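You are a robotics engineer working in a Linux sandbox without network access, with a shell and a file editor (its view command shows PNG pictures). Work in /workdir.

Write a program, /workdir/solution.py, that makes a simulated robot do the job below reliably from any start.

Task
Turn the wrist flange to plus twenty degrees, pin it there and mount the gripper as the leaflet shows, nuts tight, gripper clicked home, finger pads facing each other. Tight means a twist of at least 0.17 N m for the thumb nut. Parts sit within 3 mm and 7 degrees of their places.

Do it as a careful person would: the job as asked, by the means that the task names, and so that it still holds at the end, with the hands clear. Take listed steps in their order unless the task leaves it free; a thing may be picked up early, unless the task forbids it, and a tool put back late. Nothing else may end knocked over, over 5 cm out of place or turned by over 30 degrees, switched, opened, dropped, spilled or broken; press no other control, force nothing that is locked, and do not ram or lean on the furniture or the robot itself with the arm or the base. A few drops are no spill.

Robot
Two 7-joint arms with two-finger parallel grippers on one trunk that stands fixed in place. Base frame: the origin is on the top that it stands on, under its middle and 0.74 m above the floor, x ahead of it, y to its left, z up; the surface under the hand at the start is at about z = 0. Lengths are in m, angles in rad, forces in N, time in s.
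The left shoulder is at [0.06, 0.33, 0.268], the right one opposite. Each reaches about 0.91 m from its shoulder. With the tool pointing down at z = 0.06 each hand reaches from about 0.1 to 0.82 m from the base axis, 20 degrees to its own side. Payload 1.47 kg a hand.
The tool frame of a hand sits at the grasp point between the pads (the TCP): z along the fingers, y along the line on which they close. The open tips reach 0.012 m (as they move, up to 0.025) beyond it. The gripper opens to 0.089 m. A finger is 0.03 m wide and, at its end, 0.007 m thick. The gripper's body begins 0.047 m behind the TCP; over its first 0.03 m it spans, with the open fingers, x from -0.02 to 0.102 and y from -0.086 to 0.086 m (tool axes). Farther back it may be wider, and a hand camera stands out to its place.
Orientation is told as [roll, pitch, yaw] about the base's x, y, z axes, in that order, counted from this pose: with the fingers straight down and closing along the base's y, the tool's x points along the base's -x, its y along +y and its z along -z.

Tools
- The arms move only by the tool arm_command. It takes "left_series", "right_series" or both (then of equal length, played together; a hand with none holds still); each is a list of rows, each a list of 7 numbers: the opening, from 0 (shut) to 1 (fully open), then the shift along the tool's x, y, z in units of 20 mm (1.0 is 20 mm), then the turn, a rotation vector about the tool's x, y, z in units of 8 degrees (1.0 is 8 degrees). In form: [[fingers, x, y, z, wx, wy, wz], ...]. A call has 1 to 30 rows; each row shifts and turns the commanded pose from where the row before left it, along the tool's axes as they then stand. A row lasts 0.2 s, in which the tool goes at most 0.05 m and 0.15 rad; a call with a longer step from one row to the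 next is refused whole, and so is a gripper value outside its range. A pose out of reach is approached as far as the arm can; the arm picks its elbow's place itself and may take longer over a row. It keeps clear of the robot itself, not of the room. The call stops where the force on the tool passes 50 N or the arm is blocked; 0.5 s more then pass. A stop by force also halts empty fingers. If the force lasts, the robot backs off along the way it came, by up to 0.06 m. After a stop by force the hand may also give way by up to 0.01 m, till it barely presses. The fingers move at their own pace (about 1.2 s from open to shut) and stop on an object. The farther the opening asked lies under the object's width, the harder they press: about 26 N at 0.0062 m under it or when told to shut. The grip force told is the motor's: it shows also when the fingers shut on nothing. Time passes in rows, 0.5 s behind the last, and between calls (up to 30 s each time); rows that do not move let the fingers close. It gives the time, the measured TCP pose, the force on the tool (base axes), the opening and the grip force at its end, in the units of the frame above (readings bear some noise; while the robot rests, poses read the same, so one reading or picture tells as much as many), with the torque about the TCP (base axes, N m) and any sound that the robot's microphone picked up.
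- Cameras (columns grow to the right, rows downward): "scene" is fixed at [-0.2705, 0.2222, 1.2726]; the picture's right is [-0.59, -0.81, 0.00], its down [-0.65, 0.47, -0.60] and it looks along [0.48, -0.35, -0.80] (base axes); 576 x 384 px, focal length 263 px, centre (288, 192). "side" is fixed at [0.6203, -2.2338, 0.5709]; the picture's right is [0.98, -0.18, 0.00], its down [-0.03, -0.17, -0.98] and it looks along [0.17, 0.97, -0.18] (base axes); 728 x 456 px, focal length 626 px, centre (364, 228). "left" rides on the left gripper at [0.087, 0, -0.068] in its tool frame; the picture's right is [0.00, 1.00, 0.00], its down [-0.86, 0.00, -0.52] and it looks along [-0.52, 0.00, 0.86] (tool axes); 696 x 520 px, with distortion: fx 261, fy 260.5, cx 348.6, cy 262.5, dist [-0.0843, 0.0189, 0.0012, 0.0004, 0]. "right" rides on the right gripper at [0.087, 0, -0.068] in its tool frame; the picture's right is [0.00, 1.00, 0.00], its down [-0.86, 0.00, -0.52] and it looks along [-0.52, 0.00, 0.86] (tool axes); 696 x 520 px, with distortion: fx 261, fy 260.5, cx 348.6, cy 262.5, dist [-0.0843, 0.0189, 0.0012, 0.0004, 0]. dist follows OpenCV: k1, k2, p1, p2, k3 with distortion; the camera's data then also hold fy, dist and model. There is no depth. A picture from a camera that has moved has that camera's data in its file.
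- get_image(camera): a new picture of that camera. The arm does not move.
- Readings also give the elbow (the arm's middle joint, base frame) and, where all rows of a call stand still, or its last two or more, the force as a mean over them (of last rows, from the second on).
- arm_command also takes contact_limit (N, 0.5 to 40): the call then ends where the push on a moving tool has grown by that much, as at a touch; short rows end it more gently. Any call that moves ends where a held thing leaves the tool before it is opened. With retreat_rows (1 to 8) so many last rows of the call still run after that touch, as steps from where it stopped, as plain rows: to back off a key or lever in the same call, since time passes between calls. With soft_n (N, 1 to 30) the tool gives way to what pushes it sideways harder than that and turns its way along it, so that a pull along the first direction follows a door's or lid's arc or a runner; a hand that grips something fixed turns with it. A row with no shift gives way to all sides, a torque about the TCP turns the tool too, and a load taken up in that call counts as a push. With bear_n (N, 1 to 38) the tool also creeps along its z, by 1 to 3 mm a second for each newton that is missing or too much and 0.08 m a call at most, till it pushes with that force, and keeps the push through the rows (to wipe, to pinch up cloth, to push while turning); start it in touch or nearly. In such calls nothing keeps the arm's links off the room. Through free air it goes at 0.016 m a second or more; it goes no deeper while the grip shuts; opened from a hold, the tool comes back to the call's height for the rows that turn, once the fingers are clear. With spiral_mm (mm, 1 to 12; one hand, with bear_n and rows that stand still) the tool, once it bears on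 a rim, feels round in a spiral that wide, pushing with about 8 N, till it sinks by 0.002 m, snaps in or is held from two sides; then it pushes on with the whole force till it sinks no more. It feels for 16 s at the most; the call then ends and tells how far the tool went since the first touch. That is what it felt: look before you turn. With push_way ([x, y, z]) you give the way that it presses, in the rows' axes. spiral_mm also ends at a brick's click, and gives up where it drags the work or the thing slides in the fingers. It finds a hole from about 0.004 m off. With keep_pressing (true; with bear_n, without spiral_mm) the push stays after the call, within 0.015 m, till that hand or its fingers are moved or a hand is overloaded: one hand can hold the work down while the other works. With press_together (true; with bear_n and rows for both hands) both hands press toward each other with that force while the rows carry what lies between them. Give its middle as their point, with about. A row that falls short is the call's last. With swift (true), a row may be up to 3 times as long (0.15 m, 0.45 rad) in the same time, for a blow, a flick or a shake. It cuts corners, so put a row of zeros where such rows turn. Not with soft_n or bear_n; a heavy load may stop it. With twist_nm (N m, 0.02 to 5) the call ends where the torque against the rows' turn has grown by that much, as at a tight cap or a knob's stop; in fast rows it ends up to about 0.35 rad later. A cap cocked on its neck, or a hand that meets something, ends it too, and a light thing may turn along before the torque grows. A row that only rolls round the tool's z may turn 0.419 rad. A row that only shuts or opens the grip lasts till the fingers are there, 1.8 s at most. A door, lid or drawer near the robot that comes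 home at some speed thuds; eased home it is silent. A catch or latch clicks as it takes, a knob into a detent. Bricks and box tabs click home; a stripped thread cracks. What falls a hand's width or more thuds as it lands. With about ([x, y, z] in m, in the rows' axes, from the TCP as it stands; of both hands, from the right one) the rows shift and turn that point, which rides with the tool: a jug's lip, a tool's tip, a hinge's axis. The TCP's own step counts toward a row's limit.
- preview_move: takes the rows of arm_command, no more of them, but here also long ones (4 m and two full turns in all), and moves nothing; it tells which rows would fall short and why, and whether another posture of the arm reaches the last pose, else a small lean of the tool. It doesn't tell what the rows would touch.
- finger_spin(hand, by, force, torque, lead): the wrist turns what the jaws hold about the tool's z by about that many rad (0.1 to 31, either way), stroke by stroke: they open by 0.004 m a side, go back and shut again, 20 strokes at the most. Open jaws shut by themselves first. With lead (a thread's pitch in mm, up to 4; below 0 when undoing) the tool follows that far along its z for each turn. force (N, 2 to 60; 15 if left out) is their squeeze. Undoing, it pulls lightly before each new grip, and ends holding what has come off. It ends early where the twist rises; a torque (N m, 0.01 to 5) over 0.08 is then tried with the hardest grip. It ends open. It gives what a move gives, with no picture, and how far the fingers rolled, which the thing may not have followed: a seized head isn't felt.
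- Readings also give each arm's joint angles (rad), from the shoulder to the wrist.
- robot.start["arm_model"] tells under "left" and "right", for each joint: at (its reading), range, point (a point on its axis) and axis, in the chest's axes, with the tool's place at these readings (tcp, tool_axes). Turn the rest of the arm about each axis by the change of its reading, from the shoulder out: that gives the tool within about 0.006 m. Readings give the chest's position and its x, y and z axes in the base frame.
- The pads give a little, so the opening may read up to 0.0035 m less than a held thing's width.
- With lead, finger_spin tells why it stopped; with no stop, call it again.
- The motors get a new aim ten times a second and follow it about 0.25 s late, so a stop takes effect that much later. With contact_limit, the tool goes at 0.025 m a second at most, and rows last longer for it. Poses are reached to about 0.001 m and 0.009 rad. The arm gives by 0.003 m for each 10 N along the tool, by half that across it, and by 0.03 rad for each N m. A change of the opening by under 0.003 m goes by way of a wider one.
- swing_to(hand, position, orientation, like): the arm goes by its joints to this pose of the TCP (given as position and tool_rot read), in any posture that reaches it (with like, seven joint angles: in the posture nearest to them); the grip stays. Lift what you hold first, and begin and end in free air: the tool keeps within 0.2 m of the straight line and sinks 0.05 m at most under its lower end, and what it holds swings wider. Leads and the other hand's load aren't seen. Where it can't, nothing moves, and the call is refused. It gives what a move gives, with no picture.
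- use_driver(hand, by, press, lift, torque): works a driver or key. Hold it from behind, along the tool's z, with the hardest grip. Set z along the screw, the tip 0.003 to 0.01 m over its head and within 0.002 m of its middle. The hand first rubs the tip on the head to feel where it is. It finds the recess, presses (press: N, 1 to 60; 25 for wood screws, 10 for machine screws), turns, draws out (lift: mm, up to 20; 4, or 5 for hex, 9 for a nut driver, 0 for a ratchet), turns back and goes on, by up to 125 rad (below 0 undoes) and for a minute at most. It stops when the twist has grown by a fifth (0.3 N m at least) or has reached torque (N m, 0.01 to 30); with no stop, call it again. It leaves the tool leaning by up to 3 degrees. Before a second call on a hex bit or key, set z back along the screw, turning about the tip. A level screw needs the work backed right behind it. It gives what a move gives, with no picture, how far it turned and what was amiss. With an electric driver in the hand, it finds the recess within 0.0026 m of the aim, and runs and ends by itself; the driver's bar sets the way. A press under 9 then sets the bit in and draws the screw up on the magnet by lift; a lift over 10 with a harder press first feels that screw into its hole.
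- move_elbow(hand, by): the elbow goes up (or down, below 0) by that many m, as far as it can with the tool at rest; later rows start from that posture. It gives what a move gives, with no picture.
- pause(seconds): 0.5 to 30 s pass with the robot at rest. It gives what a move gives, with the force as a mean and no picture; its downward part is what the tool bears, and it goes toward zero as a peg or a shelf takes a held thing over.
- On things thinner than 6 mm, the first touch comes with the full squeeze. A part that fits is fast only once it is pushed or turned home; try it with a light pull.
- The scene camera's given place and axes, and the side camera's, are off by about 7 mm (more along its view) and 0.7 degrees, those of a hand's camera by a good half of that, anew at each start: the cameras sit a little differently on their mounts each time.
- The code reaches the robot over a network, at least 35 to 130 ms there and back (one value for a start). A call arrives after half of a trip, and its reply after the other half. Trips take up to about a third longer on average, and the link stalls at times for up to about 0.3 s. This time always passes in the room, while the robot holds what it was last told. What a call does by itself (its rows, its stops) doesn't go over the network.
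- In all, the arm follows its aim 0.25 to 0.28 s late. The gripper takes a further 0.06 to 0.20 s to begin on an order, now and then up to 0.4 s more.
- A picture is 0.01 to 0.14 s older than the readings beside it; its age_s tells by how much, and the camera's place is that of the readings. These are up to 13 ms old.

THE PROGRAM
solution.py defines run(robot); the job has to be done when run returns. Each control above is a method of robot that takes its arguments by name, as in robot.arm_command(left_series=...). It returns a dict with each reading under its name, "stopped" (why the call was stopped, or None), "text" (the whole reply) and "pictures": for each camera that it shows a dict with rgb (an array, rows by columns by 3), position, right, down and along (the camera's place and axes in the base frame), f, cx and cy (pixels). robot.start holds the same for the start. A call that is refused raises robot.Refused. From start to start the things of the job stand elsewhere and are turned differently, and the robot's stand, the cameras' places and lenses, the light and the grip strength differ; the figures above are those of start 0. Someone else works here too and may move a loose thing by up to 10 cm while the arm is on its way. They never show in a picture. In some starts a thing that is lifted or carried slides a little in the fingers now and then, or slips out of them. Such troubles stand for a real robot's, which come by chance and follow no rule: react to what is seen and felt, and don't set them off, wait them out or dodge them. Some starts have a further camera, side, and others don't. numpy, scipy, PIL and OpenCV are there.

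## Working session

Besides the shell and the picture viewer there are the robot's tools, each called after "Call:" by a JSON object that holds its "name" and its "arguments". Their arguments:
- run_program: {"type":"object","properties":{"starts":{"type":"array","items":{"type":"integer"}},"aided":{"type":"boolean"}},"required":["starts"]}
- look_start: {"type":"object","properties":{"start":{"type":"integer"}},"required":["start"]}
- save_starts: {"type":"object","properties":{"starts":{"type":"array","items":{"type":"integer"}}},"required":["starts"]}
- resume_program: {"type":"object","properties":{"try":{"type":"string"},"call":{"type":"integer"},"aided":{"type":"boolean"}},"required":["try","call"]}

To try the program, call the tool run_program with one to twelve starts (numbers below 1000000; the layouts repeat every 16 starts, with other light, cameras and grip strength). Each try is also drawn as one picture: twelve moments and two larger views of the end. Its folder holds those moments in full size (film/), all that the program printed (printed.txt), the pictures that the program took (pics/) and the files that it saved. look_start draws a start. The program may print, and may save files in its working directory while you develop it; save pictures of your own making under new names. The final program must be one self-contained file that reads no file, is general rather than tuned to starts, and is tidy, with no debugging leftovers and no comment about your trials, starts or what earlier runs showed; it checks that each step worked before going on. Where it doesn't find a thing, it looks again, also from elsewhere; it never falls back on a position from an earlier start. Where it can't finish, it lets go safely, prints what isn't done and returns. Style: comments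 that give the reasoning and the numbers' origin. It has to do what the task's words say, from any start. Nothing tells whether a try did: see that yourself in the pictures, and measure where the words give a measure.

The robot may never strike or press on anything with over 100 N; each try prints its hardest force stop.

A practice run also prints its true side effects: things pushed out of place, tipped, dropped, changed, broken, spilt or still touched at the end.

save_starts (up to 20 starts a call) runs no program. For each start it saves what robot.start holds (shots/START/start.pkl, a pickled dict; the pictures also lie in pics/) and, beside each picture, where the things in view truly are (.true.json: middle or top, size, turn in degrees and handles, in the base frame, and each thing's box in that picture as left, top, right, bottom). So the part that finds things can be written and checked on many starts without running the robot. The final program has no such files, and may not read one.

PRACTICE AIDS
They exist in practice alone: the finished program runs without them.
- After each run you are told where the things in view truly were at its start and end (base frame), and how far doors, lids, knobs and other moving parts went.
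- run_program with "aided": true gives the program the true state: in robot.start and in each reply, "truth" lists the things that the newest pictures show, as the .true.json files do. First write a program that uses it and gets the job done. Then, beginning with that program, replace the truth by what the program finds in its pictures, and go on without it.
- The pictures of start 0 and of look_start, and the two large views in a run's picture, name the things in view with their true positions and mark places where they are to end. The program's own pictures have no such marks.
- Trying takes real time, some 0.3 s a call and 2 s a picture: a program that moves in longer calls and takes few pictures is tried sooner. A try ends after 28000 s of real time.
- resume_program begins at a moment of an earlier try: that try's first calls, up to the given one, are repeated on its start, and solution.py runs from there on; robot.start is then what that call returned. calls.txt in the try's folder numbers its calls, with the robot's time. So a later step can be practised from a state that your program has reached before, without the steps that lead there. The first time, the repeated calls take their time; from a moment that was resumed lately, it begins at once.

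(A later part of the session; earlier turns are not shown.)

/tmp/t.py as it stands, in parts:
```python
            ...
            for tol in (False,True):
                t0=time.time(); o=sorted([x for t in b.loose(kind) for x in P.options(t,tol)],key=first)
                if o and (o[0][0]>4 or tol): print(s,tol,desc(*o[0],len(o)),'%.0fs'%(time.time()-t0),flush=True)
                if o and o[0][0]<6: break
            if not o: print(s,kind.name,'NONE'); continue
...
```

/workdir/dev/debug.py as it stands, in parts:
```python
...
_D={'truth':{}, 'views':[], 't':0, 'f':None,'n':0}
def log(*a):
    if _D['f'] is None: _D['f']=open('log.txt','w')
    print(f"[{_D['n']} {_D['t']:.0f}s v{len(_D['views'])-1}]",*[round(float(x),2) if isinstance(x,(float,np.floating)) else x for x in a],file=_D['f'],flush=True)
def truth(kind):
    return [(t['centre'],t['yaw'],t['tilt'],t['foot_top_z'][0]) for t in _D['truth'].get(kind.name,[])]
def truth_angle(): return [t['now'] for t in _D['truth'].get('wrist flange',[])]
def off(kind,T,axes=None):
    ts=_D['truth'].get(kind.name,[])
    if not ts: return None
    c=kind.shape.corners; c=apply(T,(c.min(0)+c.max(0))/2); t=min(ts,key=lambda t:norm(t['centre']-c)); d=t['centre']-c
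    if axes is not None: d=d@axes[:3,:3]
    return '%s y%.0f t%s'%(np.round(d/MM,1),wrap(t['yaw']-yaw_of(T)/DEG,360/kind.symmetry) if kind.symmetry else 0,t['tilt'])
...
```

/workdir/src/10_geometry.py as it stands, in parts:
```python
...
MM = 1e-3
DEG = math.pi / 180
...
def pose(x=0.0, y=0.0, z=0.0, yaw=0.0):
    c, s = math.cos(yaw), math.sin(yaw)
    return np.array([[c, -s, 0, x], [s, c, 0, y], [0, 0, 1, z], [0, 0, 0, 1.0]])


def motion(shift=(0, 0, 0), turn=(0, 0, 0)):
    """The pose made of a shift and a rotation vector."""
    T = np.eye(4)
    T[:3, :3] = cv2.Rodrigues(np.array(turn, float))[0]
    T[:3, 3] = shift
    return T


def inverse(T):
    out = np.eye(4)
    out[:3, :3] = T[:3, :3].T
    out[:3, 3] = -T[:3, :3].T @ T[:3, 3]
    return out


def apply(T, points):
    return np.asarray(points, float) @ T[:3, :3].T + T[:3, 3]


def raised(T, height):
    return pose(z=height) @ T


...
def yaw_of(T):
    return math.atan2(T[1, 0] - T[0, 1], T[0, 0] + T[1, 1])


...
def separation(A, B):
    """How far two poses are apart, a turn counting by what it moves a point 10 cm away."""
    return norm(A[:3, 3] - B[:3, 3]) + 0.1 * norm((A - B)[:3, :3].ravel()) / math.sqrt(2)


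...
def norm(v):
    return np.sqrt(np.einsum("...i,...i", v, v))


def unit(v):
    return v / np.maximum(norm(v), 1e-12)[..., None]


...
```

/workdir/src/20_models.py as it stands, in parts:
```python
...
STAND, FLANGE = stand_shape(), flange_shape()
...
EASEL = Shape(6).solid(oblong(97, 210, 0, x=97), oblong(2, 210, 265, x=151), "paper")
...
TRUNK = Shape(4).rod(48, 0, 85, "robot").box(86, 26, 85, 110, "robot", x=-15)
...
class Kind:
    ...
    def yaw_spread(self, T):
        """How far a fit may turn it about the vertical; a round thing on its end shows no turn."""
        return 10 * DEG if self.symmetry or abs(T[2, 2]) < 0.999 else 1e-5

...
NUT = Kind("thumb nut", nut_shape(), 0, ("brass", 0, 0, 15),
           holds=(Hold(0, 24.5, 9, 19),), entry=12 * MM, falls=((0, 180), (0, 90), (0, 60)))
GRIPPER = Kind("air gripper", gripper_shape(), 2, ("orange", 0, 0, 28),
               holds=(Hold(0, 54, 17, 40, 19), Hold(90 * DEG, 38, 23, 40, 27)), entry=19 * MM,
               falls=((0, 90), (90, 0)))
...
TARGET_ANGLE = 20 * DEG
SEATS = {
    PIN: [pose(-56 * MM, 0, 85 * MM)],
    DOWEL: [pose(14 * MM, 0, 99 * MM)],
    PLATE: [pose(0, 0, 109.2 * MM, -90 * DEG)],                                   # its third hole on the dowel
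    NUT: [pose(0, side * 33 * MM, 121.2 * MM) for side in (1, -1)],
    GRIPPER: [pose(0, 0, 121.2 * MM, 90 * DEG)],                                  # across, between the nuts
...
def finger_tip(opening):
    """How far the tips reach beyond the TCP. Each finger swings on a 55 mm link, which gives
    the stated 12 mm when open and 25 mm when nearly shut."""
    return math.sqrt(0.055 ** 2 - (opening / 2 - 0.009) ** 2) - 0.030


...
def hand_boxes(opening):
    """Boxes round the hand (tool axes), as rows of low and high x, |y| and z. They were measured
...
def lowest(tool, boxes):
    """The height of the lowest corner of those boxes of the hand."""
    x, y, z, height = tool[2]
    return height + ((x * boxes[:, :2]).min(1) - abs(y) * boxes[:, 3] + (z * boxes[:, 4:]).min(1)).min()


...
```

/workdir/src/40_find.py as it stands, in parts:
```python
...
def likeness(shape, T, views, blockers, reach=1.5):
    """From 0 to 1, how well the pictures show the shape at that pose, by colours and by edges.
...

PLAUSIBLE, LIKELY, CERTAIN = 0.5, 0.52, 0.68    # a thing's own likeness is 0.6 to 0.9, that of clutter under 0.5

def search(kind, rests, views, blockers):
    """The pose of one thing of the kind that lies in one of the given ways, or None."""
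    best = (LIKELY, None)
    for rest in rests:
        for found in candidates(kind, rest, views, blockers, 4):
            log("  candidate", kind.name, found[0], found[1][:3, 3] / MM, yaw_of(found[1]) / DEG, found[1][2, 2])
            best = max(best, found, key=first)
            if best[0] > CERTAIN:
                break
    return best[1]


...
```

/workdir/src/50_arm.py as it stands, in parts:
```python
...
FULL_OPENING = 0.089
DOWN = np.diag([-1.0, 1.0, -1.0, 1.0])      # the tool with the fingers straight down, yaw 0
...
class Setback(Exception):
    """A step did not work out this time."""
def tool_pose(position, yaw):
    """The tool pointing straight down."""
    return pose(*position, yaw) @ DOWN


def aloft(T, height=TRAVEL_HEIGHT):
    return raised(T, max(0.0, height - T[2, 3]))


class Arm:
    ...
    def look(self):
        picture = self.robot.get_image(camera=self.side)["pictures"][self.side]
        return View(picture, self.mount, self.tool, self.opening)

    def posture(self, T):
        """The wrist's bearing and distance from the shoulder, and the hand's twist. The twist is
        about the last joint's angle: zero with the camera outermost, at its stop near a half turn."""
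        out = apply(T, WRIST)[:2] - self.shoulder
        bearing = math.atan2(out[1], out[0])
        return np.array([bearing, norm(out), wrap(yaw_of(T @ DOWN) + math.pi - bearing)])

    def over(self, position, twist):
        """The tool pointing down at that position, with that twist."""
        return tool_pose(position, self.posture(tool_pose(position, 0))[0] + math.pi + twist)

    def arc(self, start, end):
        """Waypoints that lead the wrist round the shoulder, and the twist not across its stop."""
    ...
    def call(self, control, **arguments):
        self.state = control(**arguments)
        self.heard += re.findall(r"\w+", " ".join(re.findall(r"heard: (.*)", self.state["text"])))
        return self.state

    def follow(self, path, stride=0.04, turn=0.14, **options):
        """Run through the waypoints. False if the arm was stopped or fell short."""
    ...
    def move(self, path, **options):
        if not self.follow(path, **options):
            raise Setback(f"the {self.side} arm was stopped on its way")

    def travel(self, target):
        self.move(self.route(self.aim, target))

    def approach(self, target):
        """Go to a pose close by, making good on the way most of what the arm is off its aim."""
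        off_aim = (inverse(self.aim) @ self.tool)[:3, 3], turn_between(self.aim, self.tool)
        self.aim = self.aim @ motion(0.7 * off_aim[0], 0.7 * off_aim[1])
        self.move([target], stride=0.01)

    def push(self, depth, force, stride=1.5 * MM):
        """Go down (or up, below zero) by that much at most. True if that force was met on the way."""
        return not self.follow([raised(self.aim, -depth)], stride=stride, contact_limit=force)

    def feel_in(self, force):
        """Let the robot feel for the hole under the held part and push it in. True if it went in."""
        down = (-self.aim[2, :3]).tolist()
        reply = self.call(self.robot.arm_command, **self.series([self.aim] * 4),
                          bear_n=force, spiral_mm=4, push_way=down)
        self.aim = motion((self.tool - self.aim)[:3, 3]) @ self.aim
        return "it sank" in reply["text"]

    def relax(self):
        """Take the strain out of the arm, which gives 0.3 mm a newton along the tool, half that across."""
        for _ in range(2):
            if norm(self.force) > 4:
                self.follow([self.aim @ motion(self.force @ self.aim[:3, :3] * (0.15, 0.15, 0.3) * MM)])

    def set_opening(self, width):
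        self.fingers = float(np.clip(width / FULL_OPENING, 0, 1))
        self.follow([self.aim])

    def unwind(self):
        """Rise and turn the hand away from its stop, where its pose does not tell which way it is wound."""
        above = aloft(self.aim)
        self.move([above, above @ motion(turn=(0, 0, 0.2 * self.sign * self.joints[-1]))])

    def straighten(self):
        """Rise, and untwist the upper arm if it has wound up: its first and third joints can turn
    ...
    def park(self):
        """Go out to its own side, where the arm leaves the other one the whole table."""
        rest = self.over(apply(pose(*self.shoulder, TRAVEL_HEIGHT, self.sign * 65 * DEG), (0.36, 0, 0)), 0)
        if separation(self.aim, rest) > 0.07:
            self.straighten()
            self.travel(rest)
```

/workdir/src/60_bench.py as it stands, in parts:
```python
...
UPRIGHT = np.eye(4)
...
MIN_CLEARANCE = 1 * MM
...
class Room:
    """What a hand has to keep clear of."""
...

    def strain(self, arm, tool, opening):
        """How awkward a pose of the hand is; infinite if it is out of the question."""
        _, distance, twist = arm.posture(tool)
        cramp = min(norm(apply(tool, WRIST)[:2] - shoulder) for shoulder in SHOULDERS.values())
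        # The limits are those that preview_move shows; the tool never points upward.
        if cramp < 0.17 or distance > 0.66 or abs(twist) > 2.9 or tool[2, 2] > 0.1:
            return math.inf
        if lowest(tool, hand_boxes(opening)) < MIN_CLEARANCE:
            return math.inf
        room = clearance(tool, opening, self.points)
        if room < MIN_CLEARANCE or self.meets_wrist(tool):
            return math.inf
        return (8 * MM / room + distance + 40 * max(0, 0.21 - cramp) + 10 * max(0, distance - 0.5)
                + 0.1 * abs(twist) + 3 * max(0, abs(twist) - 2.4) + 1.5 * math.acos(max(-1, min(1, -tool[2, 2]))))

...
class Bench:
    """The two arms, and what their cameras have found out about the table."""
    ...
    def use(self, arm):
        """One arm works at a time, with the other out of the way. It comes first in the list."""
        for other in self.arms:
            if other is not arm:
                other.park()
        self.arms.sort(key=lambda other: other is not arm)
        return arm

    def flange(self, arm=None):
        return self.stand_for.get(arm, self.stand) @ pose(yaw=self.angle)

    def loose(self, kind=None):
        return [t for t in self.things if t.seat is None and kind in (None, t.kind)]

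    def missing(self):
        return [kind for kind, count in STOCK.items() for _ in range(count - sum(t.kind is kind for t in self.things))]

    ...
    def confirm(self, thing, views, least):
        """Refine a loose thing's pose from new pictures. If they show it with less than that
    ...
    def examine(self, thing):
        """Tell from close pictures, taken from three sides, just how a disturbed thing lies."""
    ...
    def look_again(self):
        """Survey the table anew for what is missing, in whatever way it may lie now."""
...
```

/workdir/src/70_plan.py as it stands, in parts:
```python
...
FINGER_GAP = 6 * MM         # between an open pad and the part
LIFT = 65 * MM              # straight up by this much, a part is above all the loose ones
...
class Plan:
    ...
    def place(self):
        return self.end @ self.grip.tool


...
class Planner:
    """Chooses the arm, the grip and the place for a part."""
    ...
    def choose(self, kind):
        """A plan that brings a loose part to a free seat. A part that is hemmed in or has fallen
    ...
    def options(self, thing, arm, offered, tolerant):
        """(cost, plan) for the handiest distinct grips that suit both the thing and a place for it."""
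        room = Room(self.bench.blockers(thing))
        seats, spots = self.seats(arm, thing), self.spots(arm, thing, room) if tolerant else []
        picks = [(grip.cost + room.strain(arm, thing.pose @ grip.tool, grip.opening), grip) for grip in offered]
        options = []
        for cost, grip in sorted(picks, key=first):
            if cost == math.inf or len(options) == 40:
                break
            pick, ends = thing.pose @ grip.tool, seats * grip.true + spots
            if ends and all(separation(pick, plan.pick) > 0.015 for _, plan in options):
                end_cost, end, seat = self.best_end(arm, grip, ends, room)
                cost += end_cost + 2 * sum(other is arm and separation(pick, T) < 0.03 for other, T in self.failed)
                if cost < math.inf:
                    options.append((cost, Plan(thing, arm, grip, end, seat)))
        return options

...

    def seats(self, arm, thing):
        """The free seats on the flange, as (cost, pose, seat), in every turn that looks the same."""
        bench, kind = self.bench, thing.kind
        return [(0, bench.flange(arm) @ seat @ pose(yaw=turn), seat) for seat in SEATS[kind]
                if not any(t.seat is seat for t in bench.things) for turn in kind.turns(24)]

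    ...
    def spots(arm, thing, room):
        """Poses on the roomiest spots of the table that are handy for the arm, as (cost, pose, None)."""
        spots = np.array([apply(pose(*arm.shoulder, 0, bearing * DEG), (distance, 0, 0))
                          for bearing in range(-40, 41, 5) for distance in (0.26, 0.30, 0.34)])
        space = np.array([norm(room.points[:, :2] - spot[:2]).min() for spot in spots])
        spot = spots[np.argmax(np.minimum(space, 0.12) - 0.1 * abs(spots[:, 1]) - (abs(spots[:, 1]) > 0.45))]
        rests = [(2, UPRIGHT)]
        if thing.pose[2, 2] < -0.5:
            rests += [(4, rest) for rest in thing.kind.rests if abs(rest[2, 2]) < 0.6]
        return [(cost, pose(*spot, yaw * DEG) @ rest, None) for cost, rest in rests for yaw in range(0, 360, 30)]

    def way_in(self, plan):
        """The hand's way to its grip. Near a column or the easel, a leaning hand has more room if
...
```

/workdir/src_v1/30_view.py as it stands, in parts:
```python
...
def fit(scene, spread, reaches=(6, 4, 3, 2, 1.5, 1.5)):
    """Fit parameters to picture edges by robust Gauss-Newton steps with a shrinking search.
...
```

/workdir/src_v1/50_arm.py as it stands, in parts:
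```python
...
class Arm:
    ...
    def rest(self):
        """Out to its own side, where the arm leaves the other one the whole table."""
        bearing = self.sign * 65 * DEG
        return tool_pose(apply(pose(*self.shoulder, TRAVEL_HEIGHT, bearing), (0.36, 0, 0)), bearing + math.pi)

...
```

```bash
cd /workdir && sed -i 's/for x in P.options(t,tol)\]/for g in [list(grips(t,tol))] for a in b.arms for x in P.options(t,a,g,tol)]/' /tmp/t.py; export OMP_NUM_THREADS=1 OPENBLAS_NUM_THREADS=1; (timeout 500 python3 /tmp/t.py 8 0 2 3 4 5 6 7 >/tmp/o1 2>&1 & timeout 500 python3 /tmp/t.py 1 12 9 10 11 13 14 15 >/tmp/o2 2>&1; wait); cat /tmp/o1 /tmp/o2
```

```text
8 False dowel n80 l c8.6 g2.0 lean 15,15 tw 0.5,1.2 room 5,2 op20 seat 5s
8 True dowel n80 l c6.4 g1.7 lean 8,8 tw -0.0,-0.1 room 5,50 op20 TABLE1.0 10s
8 True mb nut n2 l c7.0 g1.2 lean 0,0 tw -2.1,-0.0 room 2,10 op37 seat 11s
8 40s
0 False dowel n80 l c8.2 g1.3 lean 0,0 tw 0.1,-0.0 room 5,2 op20 seat 4s
0 True dowel n80 l c5.7 g1.3 lean 0,0 tw -0.1,0.0 room 5,50 op20 TABLE1.0 12s
0 False  plate n7 l c5.8 g0.5 lean 15,15 tw 0.9,-0.2 room 22,3 op60 seat 0s
0 True mb nut n27 r c4.5 g1.4 lean 0,0 tw 0.0,0.8 room 6,10 op37 seat 14s
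0 44s
2 False dowel n80 l c8.1 g1.3 lean 0,0 tw 0.0,0.0 room 5,2 op20 seat 4s
2 True dowel n80 l c5.7 g1.3 lean 0,0 tw 0.0,-0.2 room 5,50 op20 TABLE1.0 11s
2 False  plate n21 l c4.5 g0.3 lean 0,0 tw 2.5,-0.4 room 28,3 op60 seat 0s
2 30s
3 False dowel n80 l c8.2 g1.3 lean 0,0 tw 0.1,0.1 room 5,2 op20 seat 3s
3 True dowel n80 l c5.7 g1.3 lean 0,0 tw 0.1,0.2 room 5,50 op20 TABLE1.0 9s
3 False  plate n6 l c4.4 g0.3 lean 0,0 tw 0.2,-0.1 room 8,3 op60 seat 0s
3 False mb nut n77 r c4.9 g1.5 lean 15,15 tw -0.0,0.4 room 13,10 op37 seat 4s
3 31s
4 False finger n3 l c6.9 g0.3 lean 30,30 tw -0.8,1.1 room 5,8 op30 seat 0s
4 True finger n80 l c4.8 g1.0 lean 15,15 tw -0.9,1.2 room 6,14 op30 seat 12s
4 24s
5 False dowel n80 l c8.1 g1.3 lean 0,0 tw -0.0,0.0 room 5,2 op20 seat 4s
5 True dowel n80 l c5.8 g1.3 lean 0,0 tw -0.0,-0.6 room 5,45 op20 TABLE1.0 14s
5 False mb nut n8 l c5.4 g1.5 lean 15,15 tw -1.2,0.1 room 5,10 op37 seat 2s
5 32s
6 False dowel n80 l c8.1 g1.3 lean 0,0 tw 0.1,0.0 room 5,2 op20 seat 4s
6 True dowel n80 l c5.7 g1.3 lean 0,0 tw -0.0,-0.2 room 5,50 op20 TABLE1.0 16s
6 38s
7 False dowel n80 r c6.8 g1.3 lean 0,0 tw -0.3,-0.1 room 29,2 op20 seat 3s
7 True dowel n80 r c4.5 g1.3 lean 0,0 tw -0.3,-0.1 room 29,46 op20 TABLE1.0 13s
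7 False  plate n17 r c4.3 g0.3 lean 0,0 tw -1.0,1.0 room 50,3 op60 seat 0s
7 False finger n14 r c4.3 g0.4 lean 15,15 tw 1.4,2.3 room 20,10 op30 seat 0s
7 34s
1 False dowel n80 l c8.1 g1.3 lean 0,0 tw -0.1,0.0 room 5,2 op20 seat 5s
1 True dowel n80 l c5.7 g1.3 lean 0,0 tw 0.0,-0.0 room 5,50 op20 TABLE1.0 12s
1 False  plate n6 r c5.7 g0.3 lean 0,0 tw 1.9,-2.4 room 50,3 op60 seat 0s
1 False mb nut n2 l c8.0 g1.5 lean 15,15 tw -2.0,0.0 room 2,10 op37 seat 2s
1 True mb nut n6 l c7.8 g1.5 lean 15,15 tw -2.0,0.0 room 2,10 op37 seat 11s
1 True finger n80 r c5.6 g1.4 lean 15,15 tw -2.0,-0.1 room 16,50 op29 TABLE1.0 11s
1 55s
12 False dowel n80 l c8.2 g1.3 lean 0,0 tw -0.1,-0.0 room 5,2 op20 seat 3s
12 True dowel n80 l c5.8 g1.3 lean 0,0 tw 0.0,-0.0 room 5,50 op20 TABLE1.0 10s
12 False  plate n3 l c11.7 g0.7 lean 30,30 tw -0.6,-0.2 room 1,3 op60 seat 0s
Traceback (most recent call last):
  File "/tmp/t.py", line 25, in <module>
    t0=time.time(); o=sorted([x for t in b.loose(kind) for g in [list(grips(t,tol))] for a in b.arms for x in P.options(t,a,g,tol)],key=first)
                                                                                                              ~~~~~~~~~^^^^^^^^^^^
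  File "/workdir/src/70_plan.py", line 116, in options
    pick, ends = thing.pose @ grip.tool, seats * grip.true + spots
                                         ~~~~~~^~~~~~~~~~~
TypeError: can't multiply sequence by non-int of type 'numpy.bool'
```

```bash
cd /workdir && python3 - <<'E'
s=open('src/60_bench.py').read()
s=s.replace('def strain(self, arm, tool, opening):\n        """How awkward a pose of the hand is; infinite if it is out of the question."""','def strain(self, arm, tool, opening, berth=MIN_CLEARANCE):\n        """How awkward a pose of the hand is; infinite if it is out of the question."""')
s=s.replace("if room < MIN_CLEARANCE or","if room < berth or")
open('src/60_bench.py','w').write(s)
s=open('src/70_plan.py').read()
a=s.index("        picks = [(grip.cost"); b=s.index("    def seats(")
s=s[:a]+'''        berth = MIN_CLEARANCE if tolerant else 4 * MM
        picks = [(grip.cost + room.strain(arm, thing.pose @ grip.tool, grip.opening, berth), grip) for grip in offered]
        options = []
        for cost, grip in sorted(picks, key=first):
            pick = thing.pose @ grip.tool
            if cost == math.inf or len(options) == 30:
                break
            if any(separation(pick, plan.pick) < 0.015 and (plan.grip.true or not grip.true) for _, plan in options):
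                continue
            cost += 2 * sum(other is arm and separation(pick, T) < 0.03 for other, T in self.failed)
            for ends in (seats if grip.true else [], spots):
                end_cost, end, seat = min([(math.inf, None, None)] + [
                    (extra + room.strain(arm, end @ grip.tool, grip.opening), end, seat) for extra, end, seat in ends], key=first)
                if end is not None:
                    options.append((cost + end_cost, Plan(thing, arm, grip, end, seat)))
                    break
        return options

'''+s[b:]
s=s.replace("rests = [(2, UPRIGHT)]","rests = [(4, UPRIGHT)]").replace("rests += [(4, rest)","rests += [(6, rest)")
open('src/70_plan.py','w').write(s)
s=open('src/40_find.py').read()
s=s.replace("PLAUSIBLE, LIKELY, CERTAIN = 0.5, 0.52, 0.68    # a thing's own likeness is 0.6 to 0.9, that of clutter under 0.5","# A thing's own likeness is 0.6 to 0.9, that of clutter mostly under 0.5, of the bare table under 0.3.\nDOUBTFUL, LIKELY, CERTAIN = 0.35, 0.5, 0.68")
s=s.replace('''    """The pose of one thing of the kind that lies in one of the given ways, or None."""''','''    """(likeness, pose) of one thing of the kind that lies in one of the given ways; no pose if none does."""''')
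s=s.replace('''            if best[0] > CERTAIN:
                break
    return best[1]''','''            if best[0] > CERTAIN:
                return best
    return best''')
open('src/40_find.py','w').write(s)
E
cat > src/80_job.py <<'E'


# --------------------------------------------------------------------------------------------
# The job
# --------------------------------------------------------------------------------------------

SEATED = 2 * MM             # a part that shows less than this above its seat is home (3 mm are allowed)
THREAD = 6 * MM             # a nut that is set on its stud has this far to go
TIGHT = 0.25                # N m, safely over the 0.17 N m asked for
TRIES = 8


class Job:
    def __init__(self, robot):
        self.robot, self.bench = robot, Bench(robot)
        self.planner = Planner(self.bench)

    # ---- The flange ----

    def turn_flange(self):
        """Pinch the orange tab and lead it round, until the pictures show the angle asked for."""
        bench, room = self.bench, Room(self.bench.blockers())

        def on_tab(arm, angle, yaw):
            tool = tool_pose((-62 * MM, 0, 99 * MM + finger_tip(18 * MM)), yaw)     # 4 mm over the dial
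            return bench.stand_for[arm] @ pose(yaw=angle) @ tool

        arm, yaw = min(itertools.product(bench.arms, (0, math.pi)),
                       key=lambda way: room.strain(way[0], raised(on_tab(way[0], TARGET_ANGLE / 2, way[1]), 0.03), 0.03))
        bench.use(arm).fingers = 32 * MM / FULL_OPENING
        arm.travel(raised(on_tab(arm, bench.angle, yaw), 0.05))
        self.read_angle(arm, [arm.look()])
        arm.approach(raised(on_tab(arm, bench.angle, yaw), 0.015))
        arm.move([on_tab(arm, bench.angle, yaw)], contact_limit=8)
        arm.set_opening(14 * MM)        # 4 mm under the tab's width: a moderate squeeze
        arm.move([on_tab(arm, a, yaw) for a in np.linspace(bench.angle, TARGET_ANGLE, 11)[1:-1]], contact_limit=15)
        arm.approach(on_tab(arm, TARGET_ANGLE, yaw))
        arm.set_opening(32 * MM)
        arm.move([raised(arm.aim, 0.06)])
        arm.set_opening(FULL_OPENING)
        bench.angle = TARGET_ANGLE
        self.read_angle(arm, [arm.look()])
        if abs(bench.angle - TARGET_ANGLE) > 1.2 * DEG:     # the pin's play in its two holes
            raise Setback(f"the flange stands at {bench.angle / DEG:.1f} degrees")

    def read_angle(self, arm, views):
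        bench = self.bench
        parts = [(t.kind.shape, t.pose) for t in bench.things]
        x, support = fit(lambda x: [(v, FLANGE, bench.flange(arm) @ pose(x[1], x[2], 0, x[0]), parts) for v in views],
                         [3 * DEG, 0.3 * MM, 0.3 * MM])
        bench.angle += x[0]
        log("angle", bench.angle / DEG, x[1:] / MM, support, "true", truth_angle())

    # ---- Picking up and putting down ----

    @staticmethod
    def headroom(plan, T):
        """How far the hand has to rise to be clear of the part at that pose."""
        top = apply(T, plan.thing.kind.shape.corners)[:, 2].max()
        return top - lowest(T @ plan.grip.tool, hand_boxes(plan.grip.opening)[:1])

    def pick(self, plan):
        """Look at the part twice on the way down, since someone may move it, and lift it."""
        bench, arm, thing, grip = self.bench, plan.arm, plan.thing, plan.grip
        arm.travel(self.planner.way_in(plan)[0])
        views = [arm.look()]
        nearby = [t for t in bench.loose() if norm((t.pose - thing.pose)[:2, 3]) < 0.16]
        if not all([bench.confirm(t, views, DOUBTFUL) for t in nearby]):
            raise Setback(f"things have moved round the {thing.kind.name}")
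        headroom = self.headroom(plan, thing.pose)
        arm.move([raised(plan.pick, LIFT), raised(plan.pick, headroom + 0.02)], stride=0.015)
        views.append(arm.look())
        if not bench.confirm(thing, views[1:], DOUBTFUL) or not bench.confirm(thing, views, LIKELY):
            raise Setback(f"the {thing.kind.name} has moved")
        arm.approach(raised(plan.pick, headroom + 5 * MM))
        arm.follow([plan.pick], contact_limit=6)
        if norm((arm.tool - plan.pick)[:3, 3]) > 2.5 * MM:
            raise Setback(f"the hand did not get down to the {thing.kind.name}")
        arm.set_opening(0)
        log("gripped", arm.opening / MM, grip.width / MM, arm.force, (arm.tool - plan.pick)[:3, 3] / MM, arm.joints)
        if not self.holds(plan) or arm.opening > grip.opening - 2 * FINGER_GAP + 3 * MM:
            bench.things.remove(thing)
            raise Setback(f"the fingers did not close on the {thing.kind.name}")
        # The pads centre the part between them; along them it stays where the arm met it.
        grip.tool = grip.tool @ motion((inverse(plan.pick) @ arm.tool)[:3, 3] * (1, 0, 1))
        arm.load = plan
        log("in hand", peek(arm), off(thing.kind, arm.tool @ inverse(grip.tool)))
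        arm.move([raised(arm.aim, 0.015)], stride=0.005)
        arm.move(self.planner.way_in(plan)[1::-1], stride=0.02)

    @staticmethod
    def holds(plan):
        return plan.arm.opening > plan.grip.width - 4.5 * MM        # the pads give by 3.5 mm

    def release(self, plan):
        arm, thing = plan.arm, plan.thing
        arm.relax()
        thing.pose = arm.tool @ inverse(plan.grip.tool)
        arm.set_opening(plan.grip.opening)
        arm.load = None
        arm.move([raised(arm.aim, self.headroom(plan, thing.pose) + 0.02)], stride=0.01)

    def set_down(self, plan):
        """Stand the held part on the table, and see how it came to rest."""
        plan.arm.travel(raised(plan.place, 0.03))
        plan.arm.push(0.04, 3)
        self.release(plan)
        plan.thing.pose = plan.end
        self.bench.examine(plan.thing)

    # ---- Mounting ----

    def clicked(self):
        """Whether the gripper's catch has snapped in, and not popped out since."""
        return [sound for sound in self.bench.heard if sound in ("snap", "pop")][-1:] == ["snap"]

    def lower_in(self, plan):
        """Press the held part into its seat, feeling for the holes if it stands on their rims."""
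        arm, kind = plan.arm, plan.thing.kind

        def gap():
            log("  gap", kind.name, (arm.tool - plan.place)[:3, 3] / MM, arm.force, self.bench.heard[-2:], "true", off(kind, plan.end), "held", off(kind, arm.tool @ inverse(plan.grip.tool)))
            return arm.tool[2, 3] - plan.place[2, 3] - (THREAD if kind is NUT else 0)

        arm.push(gap() + 6 * MM, 6)
        left = gap()
        if 1.5 * MM < left < kind.entry - 3 * MM and kind is not NUT:       # in, but binding
            arm.push(left + 6 * MM, 12)
            left = gap()
        if left > 1.5 * MM and not arm.feel_in(12) and gap() > 1.5 * MM:
            return False
        if kind is GRIPPER:
            for force in (12, 20, 30):
                if not self.clicked():
                    arm.relax()
                    arm.push(15 * MM, force, 1 * MM)
            arm.relax()
            fast = arm.push(-4 * MM, 5, 0.4 * MM)
            log("pull", fast, gap())
            arm.push(8 * MM, 6, 1 * MM)
            return self.clicked()
        if kind is not NUT:
            arm.push(6 * MM, 8, 1 * MM)
        log("pressed", gap())
        return True

    def insert(self, plan):
        arm, kind = plan.arm, plan.thing.kind
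        arm.travel(raised(plan.place, kind.entry + 0.03))
        log("in hand", peek(arm), off(kind, arm.tool @ inverse(plan.grip.tool)), arm.joints)
        along_pads = unit(np.cross(plan.place[:3, 1], (0, 0, 1)))       # the only way the part can have slid aside
        for aside in (0, 4 * MM, -4 * MM):
            for height in (14 * MM, 6 * MM):
                arm.approach(motion(aside * along_pads) @ raised(plan.place, kind.entry + height))
            if self.holds(plan) and self.lower_in(plan) and self.holds(plan):
                self.release(plan)
                plan.thing.pose = plan.end
                return
            if not self.holds(plan):
                raise Setback(f"the {kind.name} slipped out of the fingers")
            arm.move([aloft(arm.aim, plan.place[2, 3] + kind.entry + 0.025)], stride=0.005)
        raise Setback(f"the {kind.name} did not go in")

    def tighten(self, plan):
        """Spin a nut down with the hand upright over it, two turns a call, till it is tight."""
        arm = plan.arm

        def tips_at(height):
            return apply(plan.end, (0, 0, height + finger_tip(24 * MM)))

        arm.fingers = 34 * MM / FULL_OPENING
        self.stand_hand_up(arm, arm.over(tips_at(0.045), 0))
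        arm.approach(arm.over(tips_at(0.032), 0))
        reply = None
        for _ in range(6):
            # Tips at 14 mm stay over the plate's pins while they follow the thread down.
            arm.approach(tool_pose(tips_at(14 * MM), yaw_of(arm.aim @ DOWN)))
            reply = arm.call(self.robot.finger_spin, hand=arm.side, by=4 * math.pi, lead=1.0, torque=TIGHT)
            arm.aim = arm.tool
            log("spin", (arm.tool[:3, 3] - tips_at(0)) / MM, arm.posture(arm.tool)[2], arm.opening / MM, "true", off(NUT, plan.end))
            if reply["stopped"]:
                break
        arm.move([raised(arm.aim, 0.03)], stride=0.01)
        arm.unwind()
        return "rose to the torque" in reply["text"]

    @staticmethod
    def stand_hand_up(arm, target):
        """Go to an upright pose over the work; a leaning hand first rises to where it can swing."""
        high = target[2, 3] + 0.1 * norm(arm.aim[:2, 2])
        start = aloft(arm.aim, high)
        arm.move([start, *arm.arc(start, aloft(target, high)), target], stride=0.015)

    def inspect(self, arm, thing):
        """Measure, in two pictures from different sides, how far above its place a part sits."""
        bench, shape = self.bench, thing.kind.shape
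        top = max(apply(T, s.corners)[:, 2].max() for s, T in bench.blockers() if s not in (TRUNK, EASEL))
        above, twist = (*thing.pose[:2, 3], top + 0.045), np.clip(arm.posture(arm.aim)[2], -2.4, 2.4)
        arm.fingers = 1.0
        self.stand_hand_up(arm, arm.over(above, twist))
        views = [arm.look()]
        arm.move(arm.arc(arm.aim, arm.over(above, twist - math.copysign(2.0, twist))))
        views.append(arm.look())
        self.read_angle(arm, views)
        blockers = bench.blockers(thing)
        x, _ = fit(lambda x: [(view, shape, pose(*x[:3]) @ thing.pose @ pose(yaw=x[3]), blockers) for view in views],
                   [1 * MM, 1 * MM, 5 * MM, thing.kind.yaw_spread(thing.pose) / 4], (9, 6, 4, 3, 2, 1.5, 1.5))
        T = pose(*x[:3]) @ thing.pose @ pose(yaw=x[3])
        score = likeness(shape, T, views, blockers) or 0
        log("inspect", thing.kind.name, x[:3] / MM, x[3] / DEG, score, "true", off(thing.kind, thing.pose))
        if score < LIKELY:
            bench.things.remove(thing)
            raise Setback(f"the {thing.kind.name} does not show where it was put")
        if x[2] > SEATED:
            thing.pose = T
            raise Setback(f"the {thing.kind.name} sits {x[2] / MM:.0f} mm too high")

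    def mount(self, kind):
        """Bring one part of the kind to its seat. False if it only got to a handier place."""
        if self.bench.missing():
            self.bench.look_again()
        plan = self.planner.choose(kind)
        self.planner.failed.append((plan.arm, plan.pick))
        self.pick(plan)
        if plan.seat is None:
            self.set_down(plan)
            raise Setback(f"the {kind.name} had to be set down for another grip")
        self.insert(plan)
        if kind is NUT and not self.tighten(plan):
            raise Setback("a thumb nut did not get tight")
        self.inspect(plan.arm, plan.thing)
        plan.thing.seat = plan.seat

    # ---- The whole ----

    def clear_hand(self):
        """After a setback: put down what the hand still holds, open it and rise."""
        bench, arm = self.bench, self.bench.arms[0]
        plan = arm.load
        if plan:
            arm.call(self.robot.pause, seconds=2)       # fingers that have lost the part shut
            if self.holds(plan):
                arm.straighten()
                room = Room(bench.blockers(plan.thing))
                _, plan.end, plan.seat = min(self.planner.spots(arm, plan.thing, room), key=lambda spot: (
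                    spot[0] + room.strain(arm, spot[1] @ plan.grip.tool, plan.grip.opening)))
                self.set_down(plan)
            else:
                log("LOST", truth(plan.thing.kind))
                bench.things.remove(plan.thing)
                arm.load = None
        if arm.fingers * FULL_OPENING < arm.opening:
            arm.set_opening(arm.opening + 2 * FINGER_GAP)
        arm.straighten()

    def attempt(self, step, *arguments):
        for tries_left in reversed(range(TRIES)):
            try:
                return step(*arguments)
            except (Setback, self.robot.Refused) as setback:
                log("SETBACK", setback, self.bench.arms[0].joints)
                self.clear_hand()
                if not tries_left:
                    raise

    def work(self):
        self.attempt(self.bench.get_bearings)
        self.attempt(self.turn_flange)
        for kind, seats in SEATS.items():
            for _ in seats:
                self.attempt(self.mount, kind)
        for arm in self.bench.arms:
            arm.park()
        log("DONE", self.clicked(), self.bench.heard)
E
cat >> dev/debug.py <<'E'
def peek(arm):
    if _D['truth']: arm.look()
    return ''
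E
export OMP_NUM_THREADS=1 OPENBLAS_NUM_THREADS=1; sed -i 's/if o and (o\[0\]\[0\]>4 or tol)/if o and (o[0][0]>(9 if kind is DOWEL else 5) or tol)/; s/if o and o\[0\]\[0\]<6: break/if o: break/' /tmp/t.py; (timeout 500 python3 /tmp/t.py 8 0 13 14 15 >/tmp/o1 2>&1 & timeout 500 python3 /tmp/t.py 1 12 9 10 11 >/tmp/o2 2>&1; wait); cat /tmp/o1 /tmp/o2; ./mk.sh debug
```

```text
8 True mb nut n2 l c7.0 g1.2 lean 0,0 tw -2.1,-0.0 room 2,10 op37 seat 16s
8 36s
0 False  plate n7 l c5.8 g0.5 lean 15,15 tw 0.9,-0.2 room 22,3 op60 seat 0s
0 True mb nut n27 r c4.5 g1.4 lean 0,0 tw 0.0,0.8 room 6,10 op37 seat 9s
0 25s
13 20s
14 22s
15 False  plate n3 l c7.3 g0.7 lean 30,30 tw 1.7,-0.3 room 5,3 op60 seat 0s
15 23s
1 False  plate n6 r c5.7 g0.3 lean 0,0 tw 1.9,-2.4 room 50,3 op60 seat 0s
1 True mb nut n6 l c7.8 g1.5 lean 15,15 tw -2.0,0.0 room 2,10 op37 seat 13s
1 True finger n60 r c7.6 g1.4 lean 15,15 tw -2.0,-0.1 room 16,50 op29 TABLE1.0 9s
1 39s
12 True  plate n60 r c7.9 g1.3 lean 38,38 tw 0.3,1.3 room 9,3 op60 seat 4s
12 26s
9 24s
10 False mb nut n25 l c5.5 g1.5 lean 30,30 tw -1.2,0.0 room 9,10 op37 seat 3s
10 15s
11 21s
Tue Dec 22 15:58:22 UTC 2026
```

Call:
{"name": "run_program", "arguments": {"starts": [16,17,24,28,26,31], "aided": true}}

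```text
start 16: the program ran to its end; ended at 942 s after 343 calls; force stops 0; side effects: none; picture: runs/014_start16/film.png
truly, at the start (base frame, m): index pin middle [0.337, 0.138, 0.024], turned -129.0 degrees; dowel middle [0.27, 0.165, 0.033], turned -109.0 degrees; adapter plate middle [0.095, 0.183, 0.011], turned -6.0 degrees; gripper finger middle [0.193, 0.107, 0.024], turned -105.0 degrees; gripper finger middle [0.318, -0.193, 0.024], turned -137.0 degrees; thumb nut middle [0.371, 0.025, 0.01], turned -166.0 degrees; thumb nut middle [0.209, -0.111, 0.01], turned 178.0 degrees; air gripper middle [0.378, -0.239, 0.03], turned 79.0 degrees; wrist flange middle [0.277, 0.01, 0.102], turned to -0.0 degrees (shut -45.0, open 45.0); leaflet middle [0.507, 0.078, 0.133], turned -93.0 degrees; pin block middle [0.276, 0.183, 0.015], turned -109.0 degrees
truly, at the end (base frame, m): index pin middle [0.227, -0.009, 0.109], turned -143.0 degrees; adapter plate middle [0.28, 0.01, 0.12], turned -69.0 degrees; gripper finger middle [0.265, 0.005, 0.195], turned -70.0 degrees; gripper finger middle [0.295, 0.016, 0.195], turned 110.0 degrees; thumb nut middle [0.269, 0.041, 0.13], turned 131.0 degrees; thumb nut middle [0.291, -0.021, 0.13], turned -30.0 degrees; air gripper middle [0.28, 0.01, 0.151], turned -70.0 degrees
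truly, parts that move: wrist flange turns from -45 (shut) to 45 (open) degrees: -0 at the start, -0 to 20.8 on the way, 20.1 at the end

start 17: the program ran to its end; ended at 949 s after 352 calls; force stops 0; side effects: none; picture: runs/014_start17/film.png
truly, at the start (base frame, m): index pin middle [0.342, -0.041, 0.024], turned -143.0 degrees; dowel middle [0.266, 0.218, 0.033], turned -96.0 degrees; adapter plate middle [0.37, 0.225, 0.011], turned 168.0 degrees; gripper finger middle [0.34, -0.254, 0.024], turned -37.0 degrees; gripper finger middle [0.099, -0.058, 0.024], turned 134.0 degrees; thumb nut middle [0.359, -0.132, 0.01], turned 79.0 degrees; thumb nut middle [0.099, 0.015, 0.01], turned 83.0 degrees; air gripper middle [0.233, -0.079, 0.03], turned -99.0 degrees; wrist flange middle [0.227, 0.06, 0.102], turned to -0.0 degrees (shut -45.0, open 45.0); leaflet middle [0.546, 0.019, 0.133], turned -90.0 degrees; pin block middle [0.268, 0.238, 0.015], turned -96.0 degrees
truly, at the end (base frame, m): index pin middle [0.177, 0.041, 0.109], turned -173.0 degrees; dowel middle [0.243, 0.065, 0.11], turned -115.0 degrees; adapter plate middle [0.23, 0.06, 0.12], turned -69.0 degrees; gripper finger middle [0.215, 0.055, 0.195], turned -69.0 degrees; gripper finger middle [0.245, 0.066, 0.195], turned 111.0 degrees; thumb nut middle [0.242, 0.029, 0.13], turned 111.0 degrees; thumb nut middle [0.218, 0.091, 0.13], turned -171.0 degrees; air gripper middle [0.23, 0.06, 0.151], turned -69.0 degrees
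truly, parts that move: wrist flange turns from -45 (shut) to 45 (open) degrees: -0 at the start, -1 to 20.7 on the way, 20.5 at the end

start 24: the program ran to its end; ended at 831 s after 288 calls; force stops 0; side effects: none; picture: runs/014_start24/film.png
truly, at the start (base frame, m): index pin middle [0.326, -0.014, 0.024], turned -152.0 degrees; dowel middle [0.151, 0.167, 0.033], turned -70.0 degrees; adapter plate middle [0.296, 0.238, 0.011], turned -8.0 degrees; gripper finger middle [0.205, -0.293, 0.024], turned 165.0 degrees; gripper finger middle [0.258, -0.205, 0.024], turned 59.0 degrees; thumb nut middle [0.348, -0.064, 0.01], turned -92.0 degrees; thumb nut middle [0.12, 0.017, 0.01], turned -120.0 degrees; air gripper middle [0.018, -0.16, 0.03], turned 55.0 degrees; wrist flange middle [0.227, 0.01, 0.102], turned to -0.0 degrees (shut -45.0, open 45.0); leaflet middle [0.543, 0.103, 0.133], turned -90.0 degrees; pin block middle [0.145, 0.186, 0.015], turned -70.0 degrees
truly, at the end (base frame, m): index pin middle [0.177, -0.009, 0.109], turned -177.0 degrees; dowel middle [0.243, 0.015, 0.11], turned 167.0 degrees; adapter plate middle [0.23, 0.01, 0.12], turned -70.0 degrees; gripper finger middle [0.215, 0.004, 0.195], turned -69.0 degrees; gripper finger middle [0.245, 0.015, 0.195], turned 110.0 degrees; thumb nut middle [0.242, -0.021, 0.13], turned -33.0 degrees; thumb nut middle [0.218, 0.041, 0.13], turned -1.0 degrees; air gripper middle [0.23, 0.01, 0.151], turned 110.0 degrees
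truly, parts that move: wrist flange turns from -45 (shut) to 45 (open) degrees: -0 at the start, -0 to 20.9 on the way, 20.5 at the end

start 28: the program ran to its end; ended at 923 s after 351 calls; force stops 0; side effects: none; picture: runs/014_start28/film.png
truly, at the start (base frame, m): dowel middle [0.286, 0.131, 0.033], turned -63.0 degrees; adapter plate middle [0.171, 0.3, 0.011], turned -87.0 degrees; gripper finger middle [0.236, -0.155, 0.024], turned 107.0 degrees; gripper finger middle [0.17, -0.297, 0.024], turned -129.0 degrees; thumb nut middle [0.227, -0.357, 0.01], turned 108.0 degrees; thumb nut middle [0.306, -0.26, 0.01], turned -68.0 degrees; air gripper middle [0.419, -0.133, 0.03], turned 101.0 degrees; wrist flange middle [0.277, 0.01, 0.102], turned to -0.0 degrees (shut -45.0, open 45.0); leaflet middle [0.576, 0.097, 0.133], turned -93.0 degrees; pin block middle [0.277, 0.149, 0.015], turned -63.0 degrees
truly, at the end (base frame, m): index pin middle [0.227, -0.009, 0.109], turned -23.0 degrees; dowel middle [0.293, 0.015, 0.11], turned -73.0 degrees; adapter plate middle [0.279, 0.01, 0.12], turned -70.0 degrees; gripper finger middle [0.294, 0.015, 0.195], turned 110.0 degrees; gripper finger middle [0.265, 0.004, 0.195], turned -70.0 degrees; thumb nut middle [0.269, 0.041, 0.13], turned -147.0 degrees; thumb nut middle [0.291, -0.021, 0.13], turned -5.0 degrees; air gripper middle [0.279, 0.01, 0.151], turned -70.0 degrees
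truly, parts that move: wrist flange turns from -45 (shut) to 45 (open) degrees: -0 at the start, -0 to 20.8 on the way, 19.8 at the end
solution.py:685: RuntimeWarning: invalid value encountered in scalar divide
  colours += sum(facing[paint == c] @ shows(c, tint[paint == c]) for c in set(paint)) / facing.sum()

start 26: the program ran to its end; ended at 795 s after 282 calls; force stops 0; side effects: none; picture: runs/014_start26/film.png
truly, at the start (base frame, m): index pin middle [0.471, 0.174, 0.024], turned -70.0 degrees; adapter plate middle [0.315, 0.173, 0.011], turned 77.0 degrees; gripper finger middle [0.29, -0.406, 0.024], turned -64.0 degrees; gripper finger middle [0.368, -0.122, 0.024], turned 10.0 degrees; thumb nut middle [0.391, 0.075, 0.01], turned -23.0 degrees; air gripper middle [0.446, 0.044, 0.03], turned -174.0 degrees; wrist flange middle [0.277, 0.01, 0.102], turned to -0.0 degrees (shut -45.0, open 45.0); leaflet middle [0.612, 0.125, 0.133], turned -91.0 degrees; pin block middle [0.125, 0.112, 0.015], turned -91.0 degrees
truly, at the end (base frame, m): index pin middle [0.227, -0.009, 0.109], turned -84.0 degrees; adapter plate middle [0.28, 0.009, 0.12], turned -69.0 degrees; gripper finger middle [0.265, 0.004, 0.195], turned -69.0 degrees; gripper finger middle [0.295, 0.015, 0.195], turned 110.0 degrees; thumb nut middle [0.269, 0.041, 0.13], turned -84.0 degrees; thumb nut middle [0.291, -0.021, 0.13], turned 51.0 degrees; air gripper middle [0.28, 0.009, 0.151], turned 110.0 degrees
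truly, parts that move: wrist flange turns from -45 (shut) to 45 (open) degrees: -0 at the start, -0.5 to 20.7 on the way, 20.3 at the end

start 31: the program ran to its end; ended at 936 s after 295 calls; force stops 0; side effects: none; picture: runs/014_start31/film.png
truly, at the start (base frame, m): index pin middle [0.243, 0.003, 0.024], turned -77.0 degrees; dowel middle [0.297, 0.257, 0.033], turned -93.0 degrees; adapter plate middle [0.416, 0.148, 0.011], turned 90.0 degrees; gripper finger middle [0.356, 0.139, 0.024], turned -67.0 degrees; gripper finger middle [0.298, -0.098, 0.024], turned 100.0 degrees; thumb nut middle [0.238, -0.193, 0.01], turned -149.0 degrees; thumb nut middle [0.133, -0.145, 0.01], turned 154.0 degrees; air gripper middle [0.399, 0.037, 0.03], turned 175.0 degrees; wrist flange middle [0.277, 0.11, 0.102], turned to -0.0 degrees (shut -45.0, open 45.0); leaflet middle [0.566, 0.209, 0.133], turned -91.0 degrees; pin block middle [0.298, 0.277, 0.015], turned -93.0 degrees
truly, at the end (base frame, m): index pin middle [0.227, 0.091, 0.109], turned -70.0 degrees; dowel middle [0.293, 0.115, 0.11], turned -118.0 degrees; adapter plate middle [0.281, 0.11, 0.12], turned -69.0 degrees; gripper finger middle [0.266, 0.105, 0.195], turned -70.0 degrees; gripper finger middle [0.295, 0.116, 0.195], turned 111.0 degrees; thumb nut middle [0.292, 0.079, 0.13], turned -120.0 degrees; thumb nut middle [0.268, 0.141, 0.13], turned 150.0 degrees; air gripper middle [0.281, 0.11, 0.151], turned 110.0 degrees
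truly, parts that move: wrist flange turns from -45 (shut) to 45 (open) degrees: -0 at the start, -0.3 to 20.6 on the way, 20.5 at the end
```

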